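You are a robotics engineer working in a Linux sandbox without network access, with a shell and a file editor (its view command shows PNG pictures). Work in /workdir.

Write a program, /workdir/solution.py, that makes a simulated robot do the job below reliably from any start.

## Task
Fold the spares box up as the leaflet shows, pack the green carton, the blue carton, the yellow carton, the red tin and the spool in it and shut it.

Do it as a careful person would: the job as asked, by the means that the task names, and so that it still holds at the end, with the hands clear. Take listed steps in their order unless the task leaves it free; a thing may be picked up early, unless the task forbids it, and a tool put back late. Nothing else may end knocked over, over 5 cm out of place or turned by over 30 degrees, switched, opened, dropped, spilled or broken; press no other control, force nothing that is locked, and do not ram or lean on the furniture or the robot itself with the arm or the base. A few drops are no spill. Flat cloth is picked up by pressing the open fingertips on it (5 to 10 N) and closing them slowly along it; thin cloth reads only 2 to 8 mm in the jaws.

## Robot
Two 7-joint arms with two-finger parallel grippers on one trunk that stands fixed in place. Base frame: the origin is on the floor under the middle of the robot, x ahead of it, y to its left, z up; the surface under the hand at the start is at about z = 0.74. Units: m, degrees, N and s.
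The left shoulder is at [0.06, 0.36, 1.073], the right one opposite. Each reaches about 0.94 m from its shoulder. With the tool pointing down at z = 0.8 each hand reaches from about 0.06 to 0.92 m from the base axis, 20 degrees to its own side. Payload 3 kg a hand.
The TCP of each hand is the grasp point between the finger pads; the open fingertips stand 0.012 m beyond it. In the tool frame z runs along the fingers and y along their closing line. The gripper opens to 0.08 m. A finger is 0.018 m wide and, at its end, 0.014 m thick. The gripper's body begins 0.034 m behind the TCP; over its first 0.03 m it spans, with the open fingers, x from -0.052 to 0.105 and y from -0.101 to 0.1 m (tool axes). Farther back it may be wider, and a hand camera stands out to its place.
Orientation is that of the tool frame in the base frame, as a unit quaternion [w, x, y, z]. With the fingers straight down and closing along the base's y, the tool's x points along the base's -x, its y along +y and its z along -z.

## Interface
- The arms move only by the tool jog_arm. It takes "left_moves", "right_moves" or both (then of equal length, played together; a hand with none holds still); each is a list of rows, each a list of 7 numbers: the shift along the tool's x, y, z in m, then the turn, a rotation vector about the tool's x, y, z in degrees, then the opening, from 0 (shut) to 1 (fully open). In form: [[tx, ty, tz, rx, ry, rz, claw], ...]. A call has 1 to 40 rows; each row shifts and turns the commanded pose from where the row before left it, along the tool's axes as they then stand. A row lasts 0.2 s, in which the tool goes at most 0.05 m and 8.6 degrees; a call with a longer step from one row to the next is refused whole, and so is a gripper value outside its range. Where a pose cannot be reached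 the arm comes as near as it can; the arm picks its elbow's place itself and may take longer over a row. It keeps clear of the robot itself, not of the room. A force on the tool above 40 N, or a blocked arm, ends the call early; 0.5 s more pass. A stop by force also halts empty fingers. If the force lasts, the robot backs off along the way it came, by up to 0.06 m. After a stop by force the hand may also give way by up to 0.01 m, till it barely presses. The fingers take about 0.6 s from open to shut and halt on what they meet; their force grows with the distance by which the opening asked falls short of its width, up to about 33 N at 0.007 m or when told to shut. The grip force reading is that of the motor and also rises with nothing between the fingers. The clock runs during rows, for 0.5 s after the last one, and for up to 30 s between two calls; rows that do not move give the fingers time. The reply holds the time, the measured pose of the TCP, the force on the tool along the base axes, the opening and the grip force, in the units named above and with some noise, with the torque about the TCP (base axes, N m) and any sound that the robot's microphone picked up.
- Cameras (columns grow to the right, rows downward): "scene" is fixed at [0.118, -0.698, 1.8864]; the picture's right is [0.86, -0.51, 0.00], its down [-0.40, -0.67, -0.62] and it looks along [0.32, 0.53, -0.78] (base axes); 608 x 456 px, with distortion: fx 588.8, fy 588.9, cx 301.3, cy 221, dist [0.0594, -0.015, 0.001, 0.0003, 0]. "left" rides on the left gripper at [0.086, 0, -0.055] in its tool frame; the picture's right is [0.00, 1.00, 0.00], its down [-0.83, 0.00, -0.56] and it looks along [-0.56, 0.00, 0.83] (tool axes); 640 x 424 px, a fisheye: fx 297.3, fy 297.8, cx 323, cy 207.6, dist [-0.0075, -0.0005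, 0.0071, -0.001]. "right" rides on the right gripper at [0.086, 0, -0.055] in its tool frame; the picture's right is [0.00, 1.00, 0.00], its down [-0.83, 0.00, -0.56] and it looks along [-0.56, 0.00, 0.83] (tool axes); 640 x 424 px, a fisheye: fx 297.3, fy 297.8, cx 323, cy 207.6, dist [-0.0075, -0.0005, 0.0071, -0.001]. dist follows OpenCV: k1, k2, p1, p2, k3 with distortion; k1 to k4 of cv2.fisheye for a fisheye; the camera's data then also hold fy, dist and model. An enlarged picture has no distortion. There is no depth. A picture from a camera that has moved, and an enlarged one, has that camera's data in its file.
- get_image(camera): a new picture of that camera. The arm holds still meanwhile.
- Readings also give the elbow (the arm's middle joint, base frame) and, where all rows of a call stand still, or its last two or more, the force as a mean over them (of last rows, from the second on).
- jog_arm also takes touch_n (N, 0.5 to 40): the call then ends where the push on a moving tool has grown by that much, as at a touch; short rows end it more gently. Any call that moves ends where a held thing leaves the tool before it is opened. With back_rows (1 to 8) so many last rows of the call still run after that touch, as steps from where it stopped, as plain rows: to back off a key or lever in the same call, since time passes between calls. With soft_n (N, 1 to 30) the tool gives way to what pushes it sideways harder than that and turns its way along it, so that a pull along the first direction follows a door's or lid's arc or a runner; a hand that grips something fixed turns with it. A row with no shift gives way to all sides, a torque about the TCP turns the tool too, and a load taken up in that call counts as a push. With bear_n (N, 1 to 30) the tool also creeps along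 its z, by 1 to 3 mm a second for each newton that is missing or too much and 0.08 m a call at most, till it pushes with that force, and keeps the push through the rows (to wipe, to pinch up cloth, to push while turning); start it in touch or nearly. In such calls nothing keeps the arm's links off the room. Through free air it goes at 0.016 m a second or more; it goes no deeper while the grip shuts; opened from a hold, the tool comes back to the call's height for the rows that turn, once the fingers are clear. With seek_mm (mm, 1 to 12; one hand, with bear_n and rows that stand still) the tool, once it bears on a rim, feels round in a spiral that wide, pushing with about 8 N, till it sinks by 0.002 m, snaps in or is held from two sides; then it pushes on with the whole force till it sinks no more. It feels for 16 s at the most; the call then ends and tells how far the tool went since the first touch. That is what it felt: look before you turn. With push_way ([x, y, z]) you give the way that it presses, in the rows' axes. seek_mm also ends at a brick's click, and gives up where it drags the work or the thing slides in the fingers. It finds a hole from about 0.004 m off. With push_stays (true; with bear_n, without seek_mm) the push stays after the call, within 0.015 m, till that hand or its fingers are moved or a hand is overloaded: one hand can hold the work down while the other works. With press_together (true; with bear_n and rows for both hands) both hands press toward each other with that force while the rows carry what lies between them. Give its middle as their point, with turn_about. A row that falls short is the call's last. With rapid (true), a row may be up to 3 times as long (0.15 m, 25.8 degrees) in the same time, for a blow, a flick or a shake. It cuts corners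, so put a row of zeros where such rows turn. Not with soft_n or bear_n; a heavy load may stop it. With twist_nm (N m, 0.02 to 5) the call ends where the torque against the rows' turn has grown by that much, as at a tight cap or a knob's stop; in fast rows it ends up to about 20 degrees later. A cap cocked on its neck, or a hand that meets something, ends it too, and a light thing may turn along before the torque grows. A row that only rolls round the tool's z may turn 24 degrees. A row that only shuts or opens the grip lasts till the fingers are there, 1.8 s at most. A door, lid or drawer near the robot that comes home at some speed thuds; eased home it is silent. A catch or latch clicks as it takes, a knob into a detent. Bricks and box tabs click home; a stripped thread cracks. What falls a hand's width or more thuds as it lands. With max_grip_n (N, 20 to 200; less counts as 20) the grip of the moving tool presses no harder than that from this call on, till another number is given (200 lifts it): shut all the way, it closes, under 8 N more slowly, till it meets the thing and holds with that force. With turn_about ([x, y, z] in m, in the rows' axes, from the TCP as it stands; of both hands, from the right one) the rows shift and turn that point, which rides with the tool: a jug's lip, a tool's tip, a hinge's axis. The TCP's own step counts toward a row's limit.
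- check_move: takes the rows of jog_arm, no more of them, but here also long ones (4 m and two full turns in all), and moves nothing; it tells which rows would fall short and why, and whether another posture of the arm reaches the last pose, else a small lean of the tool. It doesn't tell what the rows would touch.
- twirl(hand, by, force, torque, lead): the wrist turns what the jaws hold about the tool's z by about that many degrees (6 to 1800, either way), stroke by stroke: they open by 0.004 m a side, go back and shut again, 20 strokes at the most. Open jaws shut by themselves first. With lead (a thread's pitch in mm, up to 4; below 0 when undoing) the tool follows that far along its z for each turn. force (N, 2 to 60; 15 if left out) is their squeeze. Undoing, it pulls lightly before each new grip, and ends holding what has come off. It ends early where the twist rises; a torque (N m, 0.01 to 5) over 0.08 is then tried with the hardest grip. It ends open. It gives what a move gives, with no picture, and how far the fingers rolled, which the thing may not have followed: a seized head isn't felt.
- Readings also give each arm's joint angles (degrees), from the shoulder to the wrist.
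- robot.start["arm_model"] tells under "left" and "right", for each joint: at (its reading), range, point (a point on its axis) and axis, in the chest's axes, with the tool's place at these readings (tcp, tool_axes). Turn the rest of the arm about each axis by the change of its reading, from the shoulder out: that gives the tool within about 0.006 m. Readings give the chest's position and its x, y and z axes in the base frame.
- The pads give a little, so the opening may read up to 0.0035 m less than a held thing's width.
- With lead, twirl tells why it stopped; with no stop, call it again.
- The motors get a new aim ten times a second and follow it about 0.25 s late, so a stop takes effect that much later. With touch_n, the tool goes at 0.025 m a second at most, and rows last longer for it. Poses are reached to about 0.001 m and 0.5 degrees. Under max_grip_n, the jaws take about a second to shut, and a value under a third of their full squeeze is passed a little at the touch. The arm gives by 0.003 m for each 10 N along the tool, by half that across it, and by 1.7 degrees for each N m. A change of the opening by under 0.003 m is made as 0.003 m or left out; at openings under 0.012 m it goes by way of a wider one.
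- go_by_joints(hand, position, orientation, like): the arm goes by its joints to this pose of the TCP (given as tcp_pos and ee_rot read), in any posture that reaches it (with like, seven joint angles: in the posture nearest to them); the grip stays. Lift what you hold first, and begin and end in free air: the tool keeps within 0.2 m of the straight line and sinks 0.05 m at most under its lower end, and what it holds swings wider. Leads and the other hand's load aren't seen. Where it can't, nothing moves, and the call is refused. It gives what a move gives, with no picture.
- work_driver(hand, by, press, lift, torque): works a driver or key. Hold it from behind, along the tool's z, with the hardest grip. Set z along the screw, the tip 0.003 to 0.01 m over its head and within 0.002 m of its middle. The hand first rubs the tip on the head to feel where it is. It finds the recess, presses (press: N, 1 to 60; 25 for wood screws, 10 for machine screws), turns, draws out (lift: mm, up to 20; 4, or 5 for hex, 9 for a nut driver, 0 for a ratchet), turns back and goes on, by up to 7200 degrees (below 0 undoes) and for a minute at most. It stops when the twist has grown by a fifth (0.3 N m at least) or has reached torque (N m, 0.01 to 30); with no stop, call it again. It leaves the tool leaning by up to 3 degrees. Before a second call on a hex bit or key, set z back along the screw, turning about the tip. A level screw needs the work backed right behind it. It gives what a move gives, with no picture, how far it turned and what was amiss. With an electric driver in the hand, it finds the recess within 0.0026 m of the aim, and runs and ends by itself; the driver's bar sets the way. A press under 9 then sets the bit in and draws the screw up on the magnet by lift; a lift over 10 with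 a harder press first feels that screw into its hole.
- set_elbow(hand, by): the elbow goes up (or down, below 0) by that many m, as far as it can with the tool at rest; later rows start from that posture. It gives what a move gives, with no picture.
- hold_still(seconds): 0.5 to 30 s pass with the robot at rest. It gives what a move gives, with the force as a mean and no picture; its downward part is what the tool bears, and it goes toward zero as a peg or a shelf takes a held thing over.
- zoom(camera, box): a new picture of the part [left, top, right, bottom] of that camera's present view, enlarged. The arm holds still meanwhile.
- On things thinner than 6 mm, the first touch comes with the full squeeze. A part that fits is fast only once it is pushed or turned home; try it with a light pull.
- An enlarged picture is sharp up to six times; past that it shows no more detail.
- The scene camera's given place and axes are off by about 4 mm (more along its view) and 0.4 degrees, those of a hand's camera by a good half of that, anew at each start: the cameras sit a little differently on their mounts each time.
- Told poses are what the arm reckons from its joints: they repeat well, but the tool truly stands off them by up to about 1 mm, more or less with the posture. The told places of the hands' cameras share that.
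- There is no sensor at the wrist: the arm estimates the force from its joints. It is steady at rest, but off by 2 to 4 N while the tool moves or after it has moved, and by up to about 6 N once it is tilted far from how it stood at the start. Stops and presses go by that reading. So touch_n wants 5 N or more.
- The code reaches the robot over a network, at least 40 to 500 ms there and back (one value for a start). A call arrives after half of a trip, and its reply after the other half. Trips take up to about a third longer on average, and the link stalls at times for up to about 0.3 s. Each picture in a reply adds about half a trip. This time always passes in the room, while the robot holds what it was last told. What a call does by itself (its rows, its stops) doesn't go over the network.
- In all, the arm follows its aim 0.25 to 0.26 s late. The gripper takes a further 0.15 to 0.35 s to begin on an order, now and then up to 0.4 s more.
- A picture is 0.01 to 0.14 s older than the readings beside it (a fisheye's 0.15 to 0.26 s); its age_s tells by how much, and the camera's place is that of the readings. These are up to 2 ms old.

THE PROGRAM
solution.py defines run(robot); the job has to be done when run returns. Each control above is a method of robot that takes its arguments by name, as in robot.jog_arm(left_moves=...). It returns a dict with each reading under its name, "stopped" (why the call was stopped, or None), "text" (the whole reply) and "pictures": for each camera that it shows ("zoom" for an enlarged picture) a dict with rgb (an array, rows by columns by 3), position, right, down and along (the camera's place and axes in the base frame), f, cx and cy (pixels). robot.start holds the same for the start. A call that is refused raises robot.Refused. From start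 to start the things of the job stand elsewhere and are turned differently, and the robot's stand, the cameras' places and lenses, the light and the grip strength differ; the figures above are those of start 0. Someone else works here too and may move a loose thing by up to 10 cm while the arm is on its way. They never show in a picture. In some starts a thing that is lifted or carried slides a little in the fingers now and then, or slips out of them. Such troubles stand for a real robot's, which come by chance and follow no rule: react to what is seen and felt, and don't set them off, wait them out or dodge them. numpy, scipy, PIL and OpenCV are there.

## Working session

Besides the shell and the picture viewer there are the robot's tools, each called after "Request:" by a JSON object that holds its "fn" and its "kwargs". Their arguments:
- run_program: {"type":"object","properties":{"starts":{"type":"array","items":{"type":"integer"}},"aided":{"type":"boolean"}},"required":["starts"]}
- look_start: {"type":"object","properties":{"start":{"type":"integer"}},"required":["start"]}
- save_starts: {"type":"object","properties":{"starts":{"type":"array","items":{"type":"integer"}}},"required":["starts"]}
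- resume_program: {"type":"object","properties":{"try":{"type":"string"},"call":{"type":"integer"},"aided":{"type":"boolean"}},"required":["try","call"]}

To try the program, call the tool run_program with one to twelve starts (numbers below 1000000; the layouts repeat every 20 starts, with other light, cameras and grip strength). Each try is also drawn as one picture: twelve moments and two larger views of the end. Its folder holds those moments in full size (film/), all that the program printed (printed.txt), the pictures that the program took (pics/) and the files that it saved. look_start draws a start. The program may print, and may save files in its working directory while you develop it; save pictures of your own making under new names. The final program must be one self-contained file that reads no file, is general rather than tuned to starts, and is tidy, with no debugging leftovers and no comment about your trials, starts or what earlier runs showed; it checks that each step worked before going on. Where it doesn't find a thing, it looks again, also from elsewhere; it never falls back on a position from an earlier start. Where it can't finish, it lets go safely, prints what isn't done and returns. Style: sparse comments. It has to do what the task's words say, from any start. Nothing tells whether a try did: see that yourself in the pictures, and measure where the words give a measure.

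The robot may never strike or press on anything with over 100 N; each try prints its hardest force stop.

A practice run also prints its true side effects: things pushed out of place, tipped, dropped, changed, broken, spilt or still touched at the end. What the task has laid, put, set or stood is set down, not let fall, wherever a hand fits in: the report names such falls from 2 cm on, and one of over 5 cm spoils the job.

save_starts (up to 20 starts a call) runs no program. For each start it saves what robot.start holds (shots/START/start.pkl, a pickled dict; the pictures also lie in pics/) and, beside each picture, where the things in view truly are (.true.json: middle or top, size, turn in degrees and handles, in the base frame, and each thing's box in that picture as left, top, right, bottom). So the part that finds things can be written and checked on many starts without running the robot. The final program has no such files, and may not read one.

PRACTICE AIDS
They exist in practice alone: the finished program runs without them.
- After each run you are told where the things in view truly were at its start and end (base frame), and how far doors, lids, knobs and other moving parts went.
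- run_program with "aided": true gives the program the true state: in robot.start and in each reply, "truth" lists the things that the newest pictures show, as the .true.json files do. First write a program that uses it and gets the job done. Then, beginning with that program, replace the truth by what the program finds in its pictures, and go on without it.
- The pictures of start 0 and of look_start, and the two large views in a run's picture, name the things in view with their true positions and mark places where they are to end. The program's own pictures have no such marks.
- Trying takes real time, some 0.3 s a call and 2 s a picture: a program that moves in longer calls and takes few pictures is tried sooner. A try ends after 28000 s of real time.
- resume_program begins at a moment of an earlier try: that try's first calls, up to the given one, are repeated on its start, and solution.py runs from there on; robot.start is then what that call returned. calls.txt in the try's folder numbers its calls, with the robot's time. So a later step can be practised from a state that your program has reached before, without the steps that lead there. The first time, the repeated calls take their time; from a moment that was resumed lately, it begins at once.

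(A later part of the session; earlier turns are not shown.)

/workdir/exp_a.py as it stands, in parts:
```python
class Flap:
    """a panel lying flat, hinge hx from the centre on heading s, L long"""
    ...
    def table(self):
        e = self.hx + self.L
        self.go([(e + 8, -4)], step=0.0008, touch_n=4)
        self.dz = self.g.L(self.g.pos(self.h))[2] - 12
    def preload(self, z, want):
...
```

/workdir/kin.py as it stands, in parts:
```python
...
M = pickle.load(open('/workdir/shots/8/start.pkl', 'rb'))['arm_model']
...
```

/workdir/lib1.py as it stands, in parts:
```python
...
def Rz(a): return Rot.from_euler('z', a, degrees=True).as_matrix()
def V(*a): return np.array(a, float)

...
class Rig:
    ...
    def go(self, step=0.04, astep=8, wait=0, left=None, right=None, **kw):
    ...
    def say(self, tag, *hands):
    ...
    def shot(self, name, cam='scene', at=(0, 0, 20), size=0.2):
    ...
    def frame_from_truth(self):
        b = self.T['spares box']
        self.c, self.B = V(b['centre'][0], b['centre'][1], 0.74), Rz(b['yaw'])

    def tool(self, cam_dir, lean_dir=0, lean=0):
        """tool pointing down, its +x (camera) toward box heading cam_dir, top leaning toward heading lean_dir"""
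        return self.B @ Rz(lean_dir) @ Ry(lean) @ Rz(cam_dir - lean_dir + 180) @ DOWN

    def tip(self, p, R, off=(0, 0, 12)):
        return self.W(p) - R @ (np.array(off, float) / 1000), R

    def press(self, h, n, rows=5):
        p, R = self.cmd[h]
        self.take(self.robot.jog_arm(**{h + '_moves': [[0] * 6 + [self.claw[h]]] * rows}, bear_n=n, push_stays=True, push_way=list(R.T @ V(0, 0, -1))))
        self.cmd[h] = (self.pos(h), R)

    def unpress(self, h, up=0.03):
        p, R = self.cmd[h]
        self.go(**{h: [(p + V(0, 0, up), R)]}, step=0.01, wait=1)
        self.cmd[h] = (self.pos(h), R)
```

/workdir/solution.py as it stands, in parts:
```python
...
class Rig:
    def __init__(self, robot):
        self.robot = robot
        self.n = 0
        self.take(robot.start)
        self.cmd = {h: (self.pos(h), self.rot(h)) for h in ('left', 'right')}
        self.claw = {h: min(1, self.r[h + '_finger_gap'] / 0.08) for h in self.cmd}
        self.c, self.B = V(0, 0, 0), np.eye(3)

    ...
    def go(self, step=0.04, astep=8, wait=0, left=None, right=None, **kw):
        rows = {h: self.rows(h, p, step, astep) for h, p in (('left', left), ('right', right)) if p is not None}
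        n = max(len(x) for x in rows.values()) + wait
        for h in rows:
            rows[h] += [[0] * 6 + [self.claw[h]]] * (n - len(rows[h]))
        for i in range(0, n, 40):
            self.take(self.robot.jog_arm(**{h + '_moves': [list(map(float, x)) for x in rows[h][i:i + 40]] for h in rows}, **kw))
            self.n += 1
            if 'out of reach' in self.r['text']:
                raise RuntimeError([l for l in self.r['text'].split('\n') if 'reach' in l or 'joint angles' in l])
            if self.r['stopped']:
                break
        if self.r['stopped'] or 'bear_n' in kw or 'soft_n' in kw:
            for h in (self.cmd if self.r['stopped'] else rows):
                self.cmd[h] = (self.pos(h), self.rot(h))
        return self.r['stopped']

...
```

Request:
{"fn": "run_program", "kwargs": {"starts": [8], "aided": true}}

```text
start 8: the program ran to its end; ended at 71 s after 46 calls; force stops 0; side effects: none; picture: runs/021_start8/film.png
truly, at the start (base frame, m): spares box middle [0.547, 0.023, 0.741], turned -160.0 degrees; green carton middle [0.585, 0.343, 0.757], turned -111.0 degrees; spares box inside top [0.547, 0.021, 0.743], turned -160.0 degrees; blue carton middle [0.51, 0.372, 0.757], turned -111.0 degrees; yellow carton middle [0.44, 0.4, 0.756], turned -111.0 degrees; red tin middle [0.521, -0.39, 0.755], turned 104.0 degrees; spool middle [0.618, -0.365, 0.756], turned 104.0 degrees; grey spares tray middle [0.515, 0.371, 0.747], turned -111.0 degrees; spares box inner wall middle [0.5, 0.155, 0.741], turned to -0.0 degrees (shut 90.0, open 0.0); spares box wall top middle [0.508, 0.132, 0.741], turned to -0.0 degrees (shut 90.0, open 0.0); spares box lid flap middle [0.633, -0.22, 0.741], turned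 to 0.0 degrees (shut 90.0, open 0.0); spares box front wall middle [0.516, 0.108, 0.741], turned to -0.0 degrees (shut 90.0, open 0.0); spares box lid middle [0.606, -0.143, 0.741], turned to -0.0 degrees (shut 90.0, open 0.0); spares box right front ear middle [0.409, 0.073, 0.741], turned to -0.0 degrees (shut 90.0, open 0.0); spares box right lid wing middle [0.51, -0.18, 0.741], turned to 0.0 degrees (shut 90.0, open 0.0); spares box left front ear middle [0.622, 0.148, 0.741], turned to -0.0 degrees (shut 90.0, open 0.0)
truly, at the end (base frame, m): spares box middle [0.553, 0.025, 0.742], turned -160.0 degrees; green carton middle [0.585, 0.343, 0.757], turned -111.0 degrees; spares box inside top [0.553, 0.023, 0.743], turned -160.0 degrees; blue carton middle [0.51, 0.372, 0.757], turned -111.0 degrees; yellow carton middle [0.44, 0.4, 0.756], turned -111.0 degrees; red tin middle [0.521, -0.39, 0.755], turned 104.0 degrees; spool middle [0.618, -0.365, 0.756], turned 104.0 degrees; spares box right side middle [0.465, -0.008, 0.763], turned to 83.7 degrees (shut 90.0, open 0.0); spares box left side middle [0.641, 0.057, 0.763], turned to 82.3 degrees (shut 90.0, open 0.0); spares box right back ear middle [0.493, -0.093, 0.762], turned to -7.5 degrees (shut 90.0, open 0.0); spares box left back ear middle [0.674, -0.027, 0.763], turned to -3.5 degrees (shut 90.0, open 0.0); spares box left front ear middle [0.611, 0.145, 0.763], turned to -3.4 degrees (shut 90.0, open 0.0); spares box right front ear middle [0.429, 0.078, 0.762], turned to -7.5 degrees (shut 90.0, open 0.0); spares box front wall middle [0.522, 0.11, 0.742], turned to 0.1 degrees (shut 90.0, open 0.0); spares box back wall middle [0.584, -0.06, 0.742], turned to -0.0 degrees (shut 90.0,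 open 0.0); spares box wall top middle [0.513, 0.133, 0.742], turned to -0.0 degrees (shut 90.0, open 0.0)
truly, parts that move: spares box inner wall turns from 90 (shut) to 0 (open) degrees: -0 at the start, -0 to -0 on the way, -0 at the end; spares box wall top turns from 90 (shut) to 0 (open) degrees: -0 at the start, -0 to -0 on the way, -0 at the end; spares box lid flap turns from 90 (shut) to 0 (open) degrees: 0 at the start, 0 to 0 on the way, 0 at the end; spares box front wall turns from 90 (shut) to 0 (open) degrees: -0 at the start, -0 to 0.1 on the way, 0.1 at the end; spares box lid turns from 90 (shut) to 0 (open) degrees: -0 at the start, -0 to -0 on the way, -0 at the end; spares box right front ear turns from 90 (shut) to 0 (open) degrees: -0 at the start, -22.8 to -0 on the way, -7.5 at the end; spares box right lid wing turns from 90 (shut) to 0 (open) degrees: 0 at the start, 0 to 0 on the way, 0 at the end; spares box left front ear turns from 90 (shut) to 0 (open) degrees: -0 at the start, -16.2 to -0 on the way, -3.4 at the end
  preload 1 -5.2 8.6
p1 t=18 | r [130.4, 0.3, 34.9] e[-0.4, 0.3, -0.6] F[0.0, 1.8, -2.0] | Rs=2 box[-4, 1, 1] y-160 t0
rest t=19 | Rs=2 box[-4, 1, 1] y-160 t0
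  preload 1 -6.5 8.5
90 t=26 | r [102.4, 0.1, 44.6] e[1.1, 0.1, -0.2] F[5.2, 2.2, 0.9] | Rs=81 box[-7, 1, 1] y-160 t0
135 t=28 | r [77.8, 0.3, 36.4] e[-0.2, 0.3, 0.8] F[4.6, 0.8, 2.6] | Rs=129 box[-7, 1, 1] y-160 t0
145 t=32 | r [71.9, -0.2, 34.1] e[-1.7, -0.2, 2.5] F[1.3, 1.9, 6.0] | Rs=136 Rbe=-2 Rfe=-2 box[-9, 1, 1] y-160 t0
155 t=34 | r [68.9, -0.7, 32.0] e[-0.9, -0.7, 5.2] F[4.5, 2.3, 14.8] | Rs=141 Rbe=-7 Rfe=-7 box[-10, 1, 1] y-160 t0
165 t=35 | r [65.4, -0.9, 30.6] e[-1.9, -0.9, 7.7] F[4.0, 2.8, 20.2] | Rs=144 Rbe=-15 Rfe=-15 box[-13, 0, 1] y-160 t0
175 t=36 | r [64.4, -0.8, 29.2] e[-1.2, -0.8, 9.2] F[7.0, 1.8, 23.6] | Rs=147 Rbe=-22 Rfe=-22 box[-13, 0, 1] y-160 t0
rest t=38 | Rs=84 Rbe=-8 Rfe=-8 box[-15, 0, 2] y-160 t0
  preload 0 -4.0 8.3
p1 t=50 | l [-136.1, -1.2, 37.4] e[-4.2, -1.2, 1.0] F[-8.3, 0.5, -0.8] | Ls=30 Rs=84 Rbe=-8 Rfe=-8 box[0, 0, 1] y-160 t0
rest t=51 | Ls=8 Rs=84 Rbe=-8 Rfe=-8 box[0, 0, 1] y-160 t0
  preload 1 -5.4 7.3
90 t=58 | l [-106.3, -0.7, 45.8] e[-3.0, -0.7, 0.1] F[-4.8, 1.8, -1.5] | Ls=86 Rs=84 Rbe=-8 Rfe=-8 box[0, 0, 1] y-160 t0
135 t=60 | l [-82.9, -0.8, 37.7] e[-2.8, -0.8, 1.2] F[-5.8, 0.6, -0.2] | Ls=130 Rs=84 Rbe=-8 Rfe=-8 box[0, 0, 1] y-160 t0
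145 t=64 | l [-77.3, -0.3, 34.5] e[-1.7, -0.3, 2.0] F[-2.1, 2.1, 3.1] | Ls=133 Rs=84 Rbe=-8 Rfe=-8 box[6, 0, 1] y-160 t0
155 t=66 | l [-74.9, -0.1, 32.3] e[-3.1, -0.1, 4.6] F[-3.3, 1.3, 9.4] | Ls=138 Rs=84 Lbe=-4 Lfe=-4 Rbe=-8 Rfe=-8 box[6, 0, 1] y-160 t0
165 t=67 | l [-74.0, -0.0, 31.2] e[-4.6, -0.0, 7.4] F[-3.3, -1.9, 13.8] | Ls=141 Rs=84 Lbe=-9 Lfe=-9 Rbe=-8 Rfe=-8 box[6, 0, 1] y-160 t0
175 t=68 | l [-72.9, 0.0, 29.8] e[-5.2, 0.0, 8.9] F[-4.0, -0.9, 16.8] | Ls=144 Rs=84 Lbe=-16 Lfe=-16 Rbe=-8 Rfe=-8 box[6, 0, 1] y-160 t0
rest t=71 | Rs=84 Ls=82 Rbe=-8 Lbe=-4 Lfe=-3 Rfe=-8 box[9, 0, 2] y-160 t0
end t=71 | Rs=84 Ls=82 Rbe=-8 Lbe=-4 Lfe=-3 Rfe=-8 box[9, 0, 2] y-160 t0
```

```bash
cd /workdir
tail -4 runs/021_start8/calls.txt | cut -c1-200
cat > exp_b.py <<'EOF'
def hold(g, H, s, x, lean, n=22, claw=1):
    R = g.tool(s, s, lean); p = Rz(s) @ V(x, 0, 0)
    g.go(**{H: [(*g.tip(p + V(0, 0, 70), R, (9, 0, 12)), claw), g.tip(p + V(0, 0, 6), R, (9, 0, 12))]})
    g.press(H, n)

def ear(g, P, sx, sy, final, r=36, gap=44, z=7):
    R = g.tool(90 * sy)
    def at(x, y, z=z): return g.tip((sx * x, sy * y, z), R)
    def arc(a):
        t = np.radians(a); c, s = np.cos(t), np.sin(t)
        k = 1.5 + 9 * s + (6.75 + (10 if a < 90 else 0)) * abs(c)
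        return 91.5 - r * s + k * c + 6.75 + gap / 2, 65.7 + r * c + k * s
    x0, y0 = arc(0)
    g.go(**{P: [(*at(x0 + 14, y0, 70), gap / 80), at(x0 + 14, y0)]})
    g.go(**{P: [at(*arc(a)) for a in range(0, 91, 15)]}, step=0.01); g.say('90', P)
    g.go(**{P: [at(*arc(a)) for a in range(105, 136, 15)] + [at(91.5, 35)]}, step=0.01); g.say('135', P)
    g.go(**{P: [(*at(91.5, 35), final / 80)]}, wait=2); g.say('pinch %.1f %.1f' % (g.r[P + '_finger_gap'] * 1000, g.r[P + '_grasp_force']), P)
    g.go(**{P: [(*at(91.5, 35), gap / 80)]}, wait=1)
    g.go(**{P: [at(*arc(a)) for a in (135, 115, 95, 75)] + [at(*arc(75), 70)]}, step=0.015); g.say('rest')

def run(robot):
    g = Rig(robot); g.frame_from_truth()
    g.go(left=[g.tip((-120, -60, 120), g.tool(180)), g.tip((0, -140, 120), g.tool(-90))], right=[g.tip((120, 80, 120), g.tool(0)), g.tip((0, 160, 120), g.tool(90))])
    hold(g, 'right', 90, 150, 10); g.shot('e0'); g.frame_from_truth()
    ear(g, 'left', 1, -1, 20); ear(g, 'left', -1, -1, 14); g.shot('e1')
    g.unpress('right', 0.08)
    hold(g, 'left', -90, 140, 10); g.shot('e1'); g.frame_from_truth()
    ear(g, 'right', 1, 1, 17); ear(g, 'right', -1, 1, 8)
    g.unpress('left', 0.08)
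    g.shot('e2'); g.say('end')
EOF
cat lib1.py exp_b.py > solution.py
```

```text
43 68.3 s jog_arm
44 68.4 s zoom
45 70.7 s jog_arm
46 70.8 s zoom
```

Request:
{"fn": "resume_program", "kwargs": {"try": "runs/021_start8", "call": 46, "aided": true}}

```text
start 8: the program ran to its end; ended at 139 s after 36 calls; force stops 3, the hardest at 40 N; side effects: none; picture: runs/022_start8/film.png
truly, at the start (base frame, m): spares box middle [0.547, 0.023, 0.741], turned -160.0 degrees; green carton middle [0.585, 0.343, 0.757], turned -111.0 degrees; spares box inside top [0.547, 0.021, 0.743], turned -160.0 degrees; blue carton middle [0.51, 0.372, 0.757], turned -111.0 degrees; yellow carton middle [0.44, 0.4, 0.756], turned -111.0 degrees; red tin middle [0.521, -0.39, 0.755], turned 104.0 degrees; spool middle [0.618, -0.365, 0.756], turned 104.0 degrees; grey spares tray middle [0.515, 0.371, 0.747], turned -111.0 degrees; spares box inner wall middle [0.5, 0.155, 0.741], turned to -0.0 degrees (shut 90.0, open 0.0); spares box wall top middle [0.508, 0.132, 0.741], turned to -0.0 degrees (shut 90.0, open 0.0); spares box lid flap middle [0.633, -0.22, 0.741], turned to 0.0 degrees (shut 90.0, open 0.0); spares box front wall middle [0.516, 0.108, 0.741], turned to -0.0 degrees (shut 90.0, open 0.0); spares box lid middle [0.606, -0.143, 0.741], turned to -0.0 degrees (shut 90.0, open 0.0); spares box right front ear middle [0.409, 0.073, 0.741], turned to -0.0 degrees (shut 90.0, open 0.0); spares box right lid wing middle [0.51, -0.18, 0.741], turned to 0.0 degrees (shut 90.0, open 0.0); spares box left front ear middle [0.622, 0.148, 0.741], turned to -0.0 degrees (shut 90.0, open 0.0)
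truly, at the end (base frame, m): spares box middle [0.655, 0.031, 0.742], turned -169.0 degrees; green carton middle [0.585, 0.343, 0.757], turned -111.0 degrees; spares box inside top [0.656, 0.029, 0.743], turned -169.0 degrees; blue carton middle [0.51, 0.372, 0.757], turned -111.0 degrees; yellow carton middle [0.44, 0.4, 0.756], turned -111.0 degrees; red tin middle [0.521, -0.39, 0.755], turned 104.0 degrees; spool middle [0.618, -0.366, 0.756], turned 104.0 degrees; spares box left back ear middle [0.767, -0.039, 0.762], turned to -3.5 degrees (shut 90.0, open 0.0); spares box back wall middle [0.673, -0.058, 0.741], turned to 0.0 degrees (shut 90.0, open 0.0); spares box right front ear middle [0.552, 0.105, 0.764], turned to 14.1 degrees (shut 90.0, open 0.0); spares box lid middle [0.689, -0.142, 0.741], turned to 0.0 degrees (shut 90.0, open 0.0); spares box left lid wing middle [0.791, -0.125, 0.742], turned to 0.3 degrees (shut 90.0, open 0.0); spares box right back ear middle [0.587, -0.073, 0.763], turned to 15.6 degrees (shut 90.0, open 0.0); spares box left side middle [0.748, 0.049, 0.763], turned to 81.6 degrees (shut 90.0, open 0.0); spares box inner wall middle [0.628, 0.169, 0.742], turned to -0.0 degrees (shut 90.0, open 0.0); spares box wall top middle [0.633, 0.145, 0.742], turned to -0.0 degrees (shut 90.0, open 0.0)
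truly, parts that move: spares box inner wall turns from 90 (shut) to 0 (open) degrees: -0 at the start, -0 to 0.8 on the way, -0 at the end; spares box wall top turns from 90 (shut) to 0 (open) degrees: -0 at the start, -0.1 to 0.4 on the way, -0 at the end; spares box lid flap turns from 90 (shut) to 0 (open) degrees: 0 at the start, 0 to 0.2 on the way, 0.2 at the end; spares box front wall turns from 90 (shut) to 0 (open) degrees: -0 at the start, -0.1 to 0.1 on the way, 0 at the end; spares box lid turns from 90 (shut) to 0 (open) degrees: -0 at the start, -0 to 2.7 on the way, 0 at the end; spares box right front ear turns from 90 (shut) to 0 (open) degrees: -0 at the start, -22.8 to 19.7 on the way, 14.1 at the end; spares box right lid wing turns from 90 (shut) to 0 (open) degrees: 0 at the start, 0 to 0.3 on the way, 0.3 at the end; spares box left front ear turns from 90 (shut) to 0 (open) degrees: -0 at the start, -16.2 to -0 on the way, -3.3 at the end
90 t=83 | l [86.8, -91.5, 22.0] e[0.0, 0.0, 0.0] F[1.2, -0.7, 1.0] | Rfe=20 Rbe=-8 Rs=92 Lbe=-4 box[-30, 20, 2] y-167 t0 STOP stopped in row 13 (left hand): the force on the tool passed its limit at 40 N (the readings are from after the stop); the commanded pose is now the measured one
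135 t=85 | l [92.6, -35.8, 18.6] e[1.1, -0.8, -0.4] F[0.6, -3.6, -1.0] | Rfe=14 Rbe=-8 Rs=94 Lbe=-4 box[-37, 50, 2] y-166 t0
pinch 19.9 0.2 t=87 | l [92.0, -35.1, 19.8] e[0.5, -0.1, 0.8] F[0.2, -2.0, -1.5] | Rfe=14 Rbe=-8 Rs=84 Lbe=-4 box[-37, 48, 2] y-166 t0
rest t=91 | Rbe=-8 Rfe=15 Lbe=-4 Rs=84 box[-39, 49, 2] y-167 t0
90 t=97 | l [-83.9, -75.3, 18.0] e[0.3, 0.9, -1.0] F[0.0, -1.4, -1.8] | iw=1 Lfe=-3 Rbe=-8 Lbe=-4 box[-39, 49, 2] y-167 t0
135 t=98 | l [-90.6, -34.7, 18.1] e[0.9, 0.3, -0.9] F[1.0, -0.9, -1.1] | Lfe=-3 iw=1 Rbe=-8 Ls=82 box[-39, 49, 2] y-167 t0
pinch 13.9 0.1 t=100 | l [-90.7, -34.8, 18.4] e[0.8, 0.2, -0.6] F[0.9, -1.0, -1.1] | Lfe=-3 iw=1 Rbe=-8 Ls=82 box[-39, 49, 2] y-167 t0
rest t=104 | Rbe=-8 iw=1 Lfe=-3 Lbe=-4 box[-39, 49, 2] y-167 t0
90 t=115 | r [83.8, 80.2, 20.7] e[-0.5, 4.0, 1.7] F[4.5, 12.0, 4.5] | Rbe=35 Rfe=14 Rs=98 bw=-3 lid=3 box[-41, -9, 3] y-171 t1
135 t=117 | r [87.4, 50.1, 21.4] e[0.0, 0.0, 0.0] F[0.6, 1.3, -1.0] | Rbe=16 Rfe=14 Rs=93 box[-51, -25, 2] y-170 t0 STOP stopped in row 5 (left hand): the force on the tool passed its limit at 40 N (the readings are from after the stop); the commanded pose is now the measured one
pinch 16.8 0.1 t=118 | r [92.0, 35.5, 18.3] e[0.5, 0.5, -0.7] F[-1.3, 2.4, -0.3] | Rbe=16 Rfe=14 Rs=86 box[-43, -24, 2] y-173 t0
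rest t=122 | Rfe=14 Rbe=16 Rs=84 box[-56, -27, 2] y-169 t0
90 t=128 | r [-84.7, 76.6, 19.6] e[-0.5, 0.4, 0.6] F[0.4, 2.3, -1.1] | Rfe=14 Lbe=-4 Rbe=16 Ls=82 box[-56, -27, 2] y-169 t0
135 t=130 | r [-91.4, 35.2, 19.1] e[0.1, 0.2, 0.1] F[0.6, 0.9, -0.6] | Lbe=-4 Rfe=14 Ls=82 Rbe=16 box[-56, -27, 2] y-169 t0
pinch 7.8 0.0 t=132 | r [-91.5, 35.0, 19.2] e[0.0, -0.0, 0.2] F[0.3, 0.9, -0.6] | Lbe=-4 Rfe=14 Ls=82 Rbe=16 box[-56, -27, 2] y-169 t0
rest t=136 | Rfe=14 Lbe=-4 Rbe=16 box[-56, -27, 2] y-169 t0
end t=138 | Lbe=-4 Rfe=14 Rbe=16 Ls=82 box[-56, -27, 2] y-169 t0
```

```bash
cd /workdir; python3 -c "
from kin import *
for h in M: print(h, M[h]['range'], M[h]['at'])"
cat > exp_b.py <<'EOF'
def hold(g, H, s, x, lean, n=22, claw=1):
    R = g.tool(s, s, lean); p = Rz(s) @ V(x, 0, 0)
    g.go(**{H: [(*g.tip(p + V(0, 0, 70), R, (9, 0, 12)), claw), g.tip(p + V(0, 0, 6), R, (9, 0, 12))]})
    g.press(H, n)

def ear(g, P, sx, sy, final, r=40, gap=44, z=8):
    def at(x, y, a, lean, z=z):
        hd = np.degrees(np.arctan2(sy * np.sin(np.radians(a)), sx * np.cos(np.radians(a))))
        return g.tip((sx * x, sy * y, z), g.tool(hd, hd, lean), (-9, 0, 12))
    def arc(a, out=0, z=z):
        t = np.radians(a); c, s = np.cos(t), np.sin(t)
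        if a <= 90:
            q = r - gap / 2 - 6.75; k = 1.5 + out
            return at(91.5 - q * s + k * c, 65.7 + q * c + k * s, a, 14, z)
        q = r - 6.75
        return at(91.5 - q * s + 1.5 * c + gap / 2, 65.7 + q * c + 1.5 * s, 90, 14 - (a - 90) / 8, z)
    g.go(**{P: [(*arc(0, 14, 70), gap / 80), arc(0, 14)]})
    for aa in ((0, 10, 20, 30), (40, 50, 60), (70, 80, 90), (100, 115, 130)):
        if g.go(**{P: [arc(a) for a in aa]}, step=0.01): raise RuntimeError('stop')
        g.say(aa[-1], P)
    end = at(91.5, 30, 90, 8)
    g.go(**{P: [end]}, step=0.01); g.say('in', P)
    g.go(**{P: [(*end, final / 80)]}, wait=2); g.say('pinch %.1f %.1f' % (g.r[P + '_finger_gap'] * 1000, g.r[P + '_grasp_force']), P)
    g.go(**{P: [(*end, gap / 80)]}, wait=1)
    g.go(**{P: [arc(a) for a in (130, 110, 90)] + [arc(90, 12), arc(90, 12, 70)]}, step=0.015); g.say('rest')

def run(robot):
    g = Rig(robot); g.frame_from_truth()
    g.go(left=[g.tip((-120, -60, 120), g.tool(180)), g.tip((0, -140, 120), g.tool(-90))], right=[g.tip((120, 80, 120), g.tool(0)), g.tip((0, 160, 120), g.tool(90))])
    hold(g, 'right', 90, 150, 10); g.shot('e0'); g.frame_from_truth()
    ear(g, 'left', 1, -1, 24); g.shot('e1')
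    g.go(left=[g.tip((0, -140, 120), g.tool(-90))])
    ear(g, 'left', -1, -1, 18); g.shot('e2'); g.say('end')
EOF
cat lib1.py exp_b.py > solution.py
```

```text
left [[-164.0, 164.0], [-99.0, 99.0], [-164.0, 164.0], [6.0, 174.0], [-164.0, 164.0], [-33.0, 179.0], [-209.0, 119.0]] [7.17, -20.88, 5.9, 154.05, 2.91, 46.76, 10.67]
right [[-164.0, 164.0], [-99.0, 99.0], [-164.0, 164.0], [6.0, 174.0], [-164.0, 164.0], [-33.0, 179.0], [-209.0, 119.0]] [9.59, 3.36, 5.14, 118.15, -0.41, 58.37, 14.82]
```

Request:
{"fn": "resume_program", "kwargs": {"try": "runs/021_start8", "call": 46, "aided": true}}

```text
start 8: the program ran to its end; ended at 115 s after 26 calls; force stops 0; side effects: spares lid is still touched; picture: runs/023_start8/film.png
truly, at the start (base frame, m): spares box middle [0.547, 0.023, 0.741], turned -160.0 degrees; green carton middle [0.585, 0.343, 0.757], turned -111.0 degrees; spares box inside top [0.547, 0.021, 0.743], turned -160.0 degrees; blue carton middle [0.51, 0.372, 0.757], turned -111.0 degrees; yellow carton middle [0.44, 0.4, 0.756], turned -111.0 degrees; red tin middle [0.521, -0.39, 0.755], turned 104.0 degrees; spool middle [0.618, -0.365, 0.756], turned 104.0 degrees; grey spares tray middle [0.515, 0.371, 0.747], turned -111.0 degrees; spares box inner wall middle [0.5, 0.155, 0.741], turned to -0.0 degrees (shut 90.0, open 0.0); spares box wall top middle [0.508, 0.132, 0.741], turned to -0.0 degrees (shut 90.0, open 0.0); spares box lid flap middle [0.633, -0.22, 0.741], turned to 0.0 degrees (shut 90.0, open 0.0); spares box front wall middle [0.516, 0.108, 0.741], turned to -0.0 degrees (shut 90.0, open 0.0); spares box lid middle [0.606, -0.143, 0.741], turned to -0.0 degrees (shut 90.0, open 0.0); spares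 box right front ear middle [0.409, 0.073, 0.741], turned to -0.0 degrees (shut 90.0, open 0.0); spares box right lid wing middle [0.51, -0.18, 0.741], turned to 0.0 degrees (shut 90.0, open 0.0); spares box left front ear middle [0.622, 0.148, 0.741], turned to -0.0 degrees (shut 90.0, open 0.0)
truly, at the end (base frame, m): spares box middle [0.554, 0.025, 0.742], turned -160.0 degrees; green carton middle [0.585, 0.343, 0.757], turned -111.0 degrees; spares box inside top [0.555, 0.024, 0.743], turned -160.0 degrees; blue carton middle [0.51, 0.372, 0.757], turned -111.0 degrees; yellow carton middle [0.44, 0.4, 0.756], turned -111.0 degrees; red tin middle [0.521, -0.39, 0.755], turned 104.0 degrees; spool middle [0.618, -0.365, 0.756], turned 104.0 degrees; spares box lid middle [0.615, -0.14, 0.741], turned to 0.1 degrees (shut 90.0, open 0.0); spares box back wall middle [0.585, -0.06, 0.741], turned to -0.1 degrees (shut 90.0, open 0.0); spares box left front ear middle [0.598, 0.112, 0.769], turned to 89.4 degrees (shut 90.0, open 0.0); spares box left side middle [0.645, 0.059, 0.762], turned to 74.9 degrees (shut 90.0, open 0.0); spares box right lid wing middle [0.519, -0.178, 0.742], turned to 0.2 degrees (shut 90.0, open 0.0); spares box left lid wing middle [0.712, -0.107, 0.742], turned to 0.2 degrees (shut 90.0, open 0.0); spares box front wall middle [0.523, 0.111, 0.742], turned to -0.0 degrees (shut 90.0, open 0.0); spares box left back ear middle [0.678, -0.025, 0.762], turned to -3.5 degrees (shut 90.0, open 0.0); spares box right back ear middle [0.49, -0.094, 0.761], turned to -7.5 degrees (shut 90.0, open 0.0)
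truly, parts that move: spares box inner wall turns from 90 (shut) to 0 (open) degrees: -0 at the start, -0 to -0 on the way, -0 at the end; spares box wall top turns from 90 (shut) to 0 (open) degrees: -0 at the start, -0 to 0.1 on the way, 0.1 at the end; spares box lid flap turns from 90 (shut) to 0 (open) degrees: 0 at the start, 0 to 0 on the way, 0 at the end; spares box front wall turns from 90 (shut) to 0 (open) degrees: -0 at the start, -0 to 0.1 on the way, -0 at the end; spares box lid turns from 90 (shut) to 0 (open) degrees: -0 at the start, -0 to 0.3 on the way, 0.1 at the end; spares box right front ear turns from 90 (shut) to 0 (open) degrees: -0 at the start, -7.5 to 161.2 on the way, 85.1 at the end; spares box right lid wing turns from 90 (shut) to 0 (open) degrees: 0 at the start, 0 to 0.2 on the way, 0.2 at the end; spares box left front ear turns from 90 (shut) to 0 (open) degrees: -0 at the start, -3.4 to 165.1 on the way, 89.4 at the end
30 t=84 | l [97.8, -81.3, 18.6] e[0.5, 0.7, 1.1] F[2.4, -1.2, 1.7] | Rfe=30 Rs=84 Rbe=-8 box[-1, 0, 2] y-160 t0
60 t=86 | l [88.5, -81.6, 19.6] e[0.2, 1.1, 2.1] F[0.5, -1.7, -0.8] | Rfe=61 Rs=83 Rbe=-8 box[-1, 0, 2] y-160 t0
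90 t=87 | l [80.5, -78.9, 19.1] e[0.2, -0.0, 1.6] F[1.3, -0.3, -0.9] | Rfe=88 Rs=79 box[-1, 0, 2] y-160 t0
130 t=88 | l [87.1, -55.7, 19.5] e[0.1, 0.6, 1.1] F[0.5, -0.3, 0.9] | Rfe=127 Rs=76 Lbe=-4 box[-1, 0, 2] y-160 t0
in t=90 | l [91.5, -40.6, 20.0] e[0.0, 0.0, 1.4] F[-0.1, -1.1, -0.5] | Rfe=148 Rs=76 Lbe=-4 Rbe=-8 box[-1, 0, 2] y-160 t0
pinch 24.1 0.3 t=91 | l [91.8, -40.7, 20.2] e[0.3, -0.1, 1.6] F[-0.6, -0.6, -0.4] | Rfe=161 Rs=73 Lbe=-4 Rbe=-8 box[-1, 0, 2] y-160 t0
rest t=95 | Rfe=85 Rs=73 Lbe=-4 Rbe=-8 box[-1, 0, 2] y-160 t0
30 t=103 | l [-97.7, -81.7, 18.0] e[-0.5, 0.3, 0.5] F[-1.3, 1.0, -0.3] | Lfe=30 Ls=82 Lbe=-4 box[-1, 0, 2] y-160 t0
60 t=105 | l [-88.3, -82.1, 18.8] e[0.0, 0.6, 1.3] F[0.3, -1.1, -1.3] | Lfe=60 Ls=81 box[-1, 0, 2] y-160 t0
90 t=107 | l [-80.4, -77.7, 18.2] e[-0.2, 1.2, 0.7] F[0.9, -0.8, -0.5] | Lfe=89 Ls=79 box[-1, 0, 2] y-160 t0
130 t=108 | l [-86.6, -55.2, 19.2] e[0.5, 1.0, 0.8] F[0.3, -0.5, 0.2] | Lfe=126 Ls=74 Rbe=-8 box[-1, 0, 2] y-160 t0
in t=109 | l [-91.8, -39.8, 18.4] e[-0.3, 0.8, -0.2] F[0.6, 0.3, -0.7] | Lfe=148 Ls=73 Rbe=-8 Lbe=-4 box[-1, 0, 2] y-160 t0
pinch 18.7 0.0 t=111 | l [-91.4, -40.1, 19.4] e[0.1, 0.5, 0.8] F[1.1, 0.5, -1.0] | Lfe=165 Ls=75 Lbe=-4 Rbe=-8 box[-1, 0, 2] y-160 t0
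rest t=115 | Lfe=89 Ls=75 Lbe=-4 Rbe=-8 box[-1, 0, 2] y-160 t0
end t=115 | Lfe=89 Ls=75 Lbe=-4 Rbe=-8 box[-1, 0, 2] y-160 t0
```

```bash
cd /workdir
python3 - <<'EOF'
a=open('exp_a.py').read(); b=open('exp_b.py').read()
flap=a[:a.index('def hold')]
b=b[:b.index('def run')].replace('end = at(91.5, 30, 90, 8)','end = at(91.5, 30, 90, 8); fin = at(87, 30, 90, 8)').replace("g.go(**{P: [(*end, final / 80)]}, wait=2)","g.go(**{P: [(*fin, final / 80)]}, wait=2)").replace("        g.say(aa[-1], P)\n","").replace("; g.say('in', P)","")
open('lib2.py','w').write(open('lib1.py').read()+'\n'+flap+b)
EOF
cat > exp_c.py <<'EOF'
def run(robot):
    g = Rig(robot); g.frame_from_truth()
    g.unpress('right', 0.08)
    g.go(left=[g.tip((0, -140, 120), g.tool(-90))])
    hold(g, 'left', -90, 140, 10); g.shot('e1'); g.frame_from_truth()
    ear(g, 'right', 1, 1, 20)
    g.go(right=[g.tip((0, 140, 120), g.tool(90))])
    ear(g, 'right', -1, 1, 24)
    g.unpress('left', 0.08)
    g.go(right=[g.tip((0, 140, 120), g.tool(90))])
    g.shot('e2'); g.say('ears'); g.frame_from_truth()
    f = Flap(g, 'left', -90, 69, 93.2)
    g.go(left=[(*f.at(170, 60), 1), f.at(170, 5)])
    hold(g, 'right', 90, 15, 8, 26)
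    f.table()
    k, F = f.preload(0.3, 11)
    f.go([(f.hx + k + f.L * np.cos(t), 0.3 + f.L * np.sin(t)) for t in np.radians([6, 12, 18, 24, 30])]); g.say('p1', 'left', 'right'); g.shot('f1')
    f.dx += k + F / 1.6
    f.go([(f.hx + f.L * np.cos(t) + 3, f.L * np.sin(t)) for t in np.radians([20, 10])] + [(170, 2)]); g.say('rest')
    k, _ = f.preload(1, 6); f.dx += k + 4
    for aa in ((9, 18, 27, 36, 45), (54, 63, 72), (81, 90)):
        f.go([f.arc(a, 4, 20) for a in aa], step=0.012); g.say(aa[-1], 'left')
    g.shot('f2')
    f.go([f.arc(a, 4, 20) for a in (75, 60, 45, 30)] + [(170, 70, 0)], step=0.02); g.say('rest')
    g.unpress('right', 0.08); g.shot('f3'); g.say('end')
EOF
cat lib2.py exp_c.py > solution.py; tail -1 runs/023_start8/calls.txt
```

```text
72 114.8 s zoom
```

Request:
{"fn": "resume_program", "kwargs": {"try": "runs/023_start8", "call": 72, "aided": true}}

```text
start 8: the program crashed; ended at 201 s after 52 calls; force stops 4, the hardest at 40 N; side effects: spares is still touched; picture: runs/024_start8/film.png
truly, at the start (base frame, m): spares box middle [0.547, 0.023, 0.741], turned -160.0 degrees; green carton middle [0.585, 0.343, 0.757], turned -111.0 degrees; spares box inside top [0.547, 0.021, 0.743], turned -160.0 degrees; blue carton middle [0.51, 0.372, 0.757], turned -111.0 degrees; yellow carton middle [0.44, 0.4, 0.756], turned -111.0 degrees; red tin middle [0.521, -0.39, 0.755], turned 104.0 degrees; spool middle [0.618, -0.365, 0.756], turned 104.0 degrees; grey spares tray middle [0.515, 0.371, 0.747], turned -111.0 degrees; spares box inner wall middle [0.5, 0.155, 0.741], turned to -0.0 degrees (shut 90.0, open 0.0); spares box wall top middle [0.508, 0.132, 0.741], turned to -0.0 degrees (shut 90.0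, open 0.0); spares box lid flap middle [0.633, -0.22, 0.741], turned to 0.0 degrees (shut 90.0, open 0.0); spares box front wall middle [0.516, 0.108, 0.741], turned to -0.0 degrees (shut 90.0, open 0.0); spares box lid middle [0.606, -0.143, 0.741], turned to -0.0 degrees (shut 90.0, open 0.0); spares box right front ear middle [0.409, 0.073, 0.741], turned to -0.0 degrees (shut 90.0, open 0.0); spares box right lid wing middle [0.51, -0.18, 0.741], turned to 0.0 degrees (shut 90.0, open 0.0); spares box left front ear middle [0.622, 0.148, 0.741], turned to -0.0 degrees (shut 90.0, open 0.0)
truly, at the end (base frame, m): spares box middle [0.589, 0.105, 0.741], turned -174.0 degrees; green carton middle [0.592, 0.36, 0.757], turned -106.0 degrees; spares box inside top [0.589, 0.104, 0.743], turned -174.0 degrees; blue carton middle [0.515, 0.383, 0.757], turned -106.0 degrees; yellow carton middle [0.444, 0.404, 0.756], turned -106.0 degrees; red tin middle [0.521, -0.39, 0.755], turned 104.0 degrees; spool middle [0.618, -0.365, 0.756], turned 104.0 degrees; spares box back wall middle [0.598, 0.015, 0.741], turned to 0.1 degrees (shut 90.0, open 0.0); spares box right side middle [0.493, 0.095, 0.763], turned to 78.5 degrees (shut 90.0, open 0.0); spares box left side middle [0.687, 0.116, 0.762], turned to 70.1 degrees (shut 90.0, open 0.0); spares box front wall middle [0.579, 0.196, 0.742], turned to 0.0 degrees (shut 90.0, open 0.0); spares box right front ear middle [0.512, 0.167, 0.768], turned to 81.5 degrees (shut 90.0, open 0.0); spares box left front ear middle [0.655, 0.179, 0.771], turned to 88.9 degrees (shut 90.0, open 0.0); spares box wall top middle [0.577, 0.22, 0.742], turned to 0.0 degrees (shut 90.0, open 0.0); spares box right back ear middle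 [0.5, 0.005, 0.762], turned to -5.8 degrees (shut 90.0, open 0.0); spares box left back ear middle [0.698, 0.026, 0.761], turned to -4.9 degrees (shut 90.0, open 0.0)
truly, parts that move: spares box inner wall turns from 90 (shut) to 0 (open) degrees: -0 at the start, -0 to 0.1 on the way, 0 at the end; spares box wall top turns from 90 (shut) to 0 (open) degrees: -0 at the start, -0.1 to 0.1 on the way, 0 at the end; spares box lid flap turns from 90 (shut) to 0 (open) degrees: 0 at the start, 0 to 0.2 on the way, 0.2 at the end; spares box front wall turns from 90 (shut) to 0 (open) degrees: -0 at the start, -0.1 to 0.1 on the way, 0 at the end; spares box lid turns from 90 (shut) to 0 (open) degrees: -0 at the start, -0 to 0.3 on the way, 0 at the end; spares box right front ear turns from 90 (shut) to 0 (open) degrees: -0 at the start, -7.5 to 161.2 on the way, 81.5 at the end; spares box right lid wing turns from 90 (shut) to 0 (open) degrees: 0 at the start, 0 to 0.2 on the way, 0.1 at the end; spares box left front ear turns from 90 (shut) to 0 (open) degrees: -0 at the start, -3.4 to 165.1 on the way, 88.9 at the end
pinch 19.9 0.2 t=135 | r [86.7, 40.3, 18.8] e[-0.3, -0.3, 0.2] F[-0.5, 0.8, -0.6] | Rfe=91 Rbe=-6 Rs=75 box[-51, -66, 2] y-171 t0
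rest t=139 | Rfe=85 Rs=76 Rbe=-6 Lfe=89 box[-50, -62, 2] y-170 t0
pinch 23.9 0.0 t=153 | r [-86.9, 40.4, 18.7] e[0.1, -0.2, 0.1] F[-1.7, 1.3, -0.2] | Rfe=82 Lbe=-5 Rs=79 Ls=70 box[-59, -66, 2] y-174 t0
rest t=156 | Rfe=82 Rs=79 Lbe=-5 box[-58, -63, 2] y-174 t0
ears t=161 | Rfe=82 Rs=79 Lfe=89 box[-58, -63, 2] y-174 t0
  preload 5 -22.0 0.8
p1 t=183 | l [-0.8, -136.8, 73.8] e[-0.8, -0.1, -0.4] F[1.0, -0.8, -0.9] | r [-1.0, 8.5, 17.0] e[-0.5, -0.2, -0.2] F[6.3, 4.6, 26.7] | Rs=79 Ls=70 Rfe=82 Lfe=89 Rbe=-6 box[-1, -1, 1] y-174 t0
rest t=184 | Rs=79 Ls=70 Rfe=82 Lfe=89 Rbe=-6 box[-1, -1, 1] y-174 t0
  preload 5 -21.9 0.9
45 t=198 | l [-1.2, -102.6, 85.7] e[-1.2, -0.2, -0.4] F[0.4, -1.4, -1.1] | Rs=78 Rfe=82 Lfe=89 Ls=70 Rbe=-6 box[-2, -1, 1] y-174 t0
72 t=200 | l [-1.2, -67.9, 106.9] e[-1.2, -0.2, -0.1] F[1.0, -0.8, -0.4] | Rs=78 Ls=70 Rfe=82 Lfe=89 Rbe=-6 box[-2, -1, 1] y-174 t0
Traceback (most recent call last):
  File "solution.py", line 221, in run
    f.go([f.arc(a, 4, 20) for a in aa], step=0.012); g.say(aa[-1], 'left')
    ~~~~^^^^^^^^^^^^^^^^^^^^^^^^^^^^^^^^^^^^^^^^^^^
  File "solution.py", line 140, in go
    def go(self, pts, **kw): return self.g.go(**{self.h: [self.at(*p) for p in pts]}, **kw)
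                                    ~~~~~~~~~^^^^^^^^^^^^^^^^^^^^^^^^^^^^^^^^^^^^^^^^^^^^^^
  File "solution.py", line 80, in go
    raise RuntimeError([l for l in self.r['text'].split('\n') if 'reach' in l or 'joint angles' in l])
RuntimeError: ['left_joint angles: [-37.1, 36.9, 53.8, 126.6, -37.6, 32.0, -41.8]', 'left hand out of reach, approached as far as the arm can: row 2 (row 2: the arm would meet the other arm; short by 0.004 m and 1.0 degrees)', 'right_joint angles: [15.1, 55.8, 28.2, 90.9, -27.6, 36.2, -42.5]']
```

View /workdir/runs/024_start8/film.png

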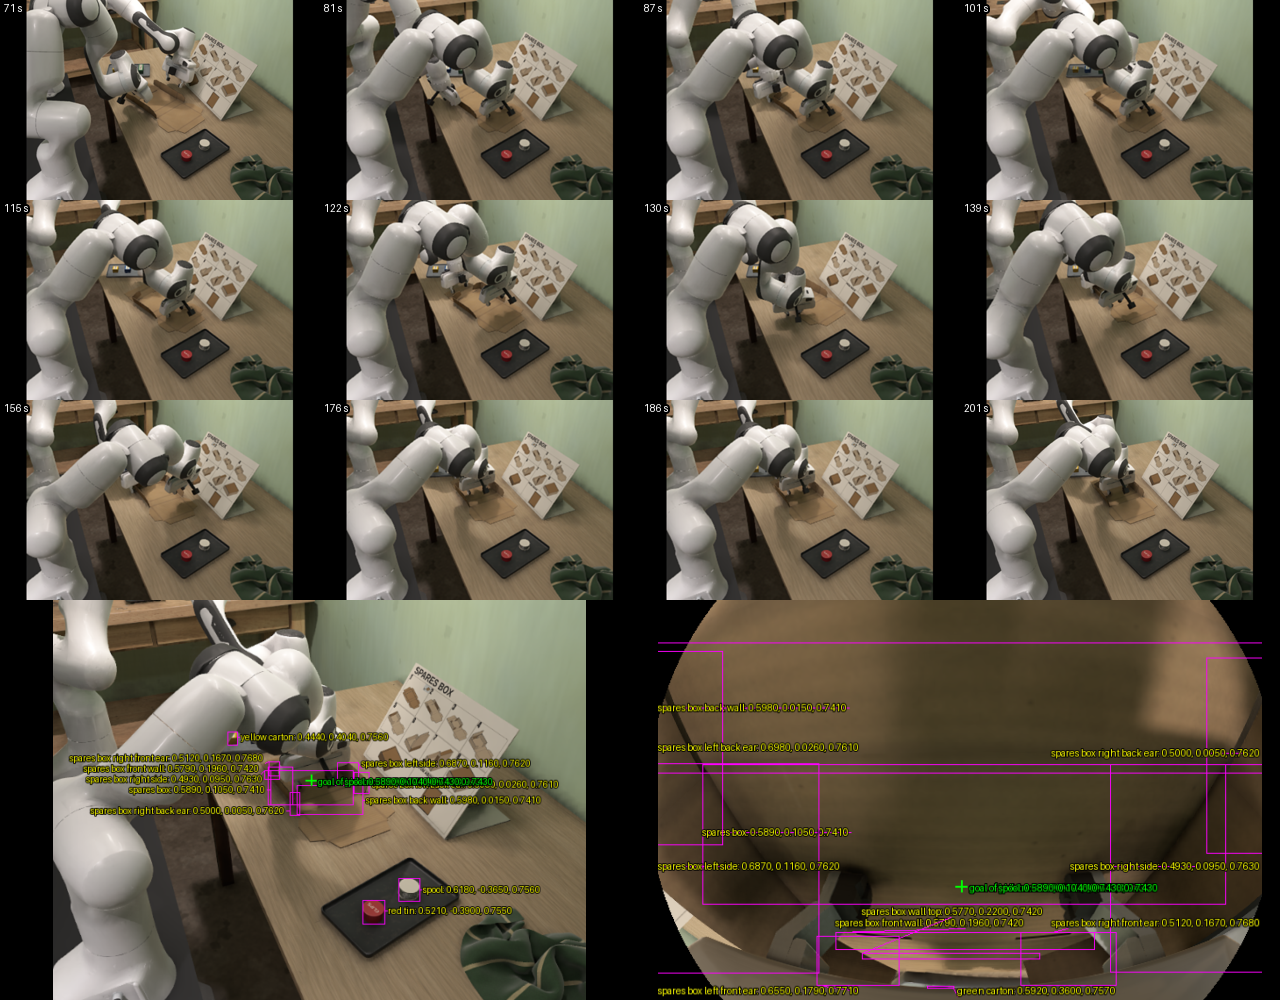

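```bash
cd /workdir; sed -n 70,100p runs/024_start8/calls.txt | cut -c1-160; ls runs/024_start8 runs/024_start8/film
```

```text
70 112.1 s jog_arm
71 114.7 s jog_arm
72 114.8 s zoom
73 117.3 s jog_arm
74 119.2 s jog_arm
75 120.7 s jog_arm
76 121.6 s jog_arm
77 121.7 s get_image
78 121.9 s zoom
79 125.5 s jog_arm
80 128.0 s jog_arm
81 129.8 s jog_arm
82 131.6 s jog_arm
83 132.8 s jog_arm
84 133.8 s jog_arm
85 135.0 s jog_arm
86 136.0 s jog_arm
87 138.6 s jog_arm
88 139.8 s jog_arm
89 143.6 s jog_arm
90 145.8 s jog_arm
91 147.6 s jog_arm
92 149.4 s jog_arm
93 150.6 s jog_arm
94 151.6 s jog_arm
95 152.8 s jog_arm
96 153.8 s jog_arm
97 156.4 s jog_arm
98 158.8 s jog_arm
99 160.8 s jog_arm
100 160.9 s zoom
runs/024_start8:
calls.txt
e1.png
e2.png
f1.png
film
film.png
pics
printed.txt
solution.py

runs/024_start8/film:
00_71s.png
01_81s.png
02_87s.png
03_101s.png
04_115s.png
05_122s.png
06_130s.png
07_139s.png
08_156s.png
09_176s.png
10_186s.png
11_201s.png
```

```bash
cd /workdir; python3 - <<'EOF'
s=open('lib2.py').read()
s=s.replace("[(*arc(0, 14, 70), gap / 80), arc(0, 14)]","[(*arc(0, 30, 70), gap / 80), arc(0, 30), arc(0, 12)]")
s=s.replace("""            if self.r['stopped']:
                break
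""","""            if self.r['stopped']:
                if 'touch_n' not in kw and not self.lax:
                    self.say('STOPPED', 'left', 'right'); self.shot('stop'); raise RuntimeError('stop')
                break
""").replace("        self.n = 0\n","        self.n = 0; self.lax = False\n")
open('lib2.py','w').write(s)
s=open('exp_c.py').read()
s=s.replace("f.go([f.arc(a, 4, 20) for a in aa], step=0.012)","f.go([(*f.arc(a, 4, 20)[:2], np.interp(a, [20, 70], [0, 25])) for a in aa], step=0.012)")
open('exp_c.py','w').write(s)
EOF
cat lib2.py exp_c.py > solution.py
```

```text
(no output)
```

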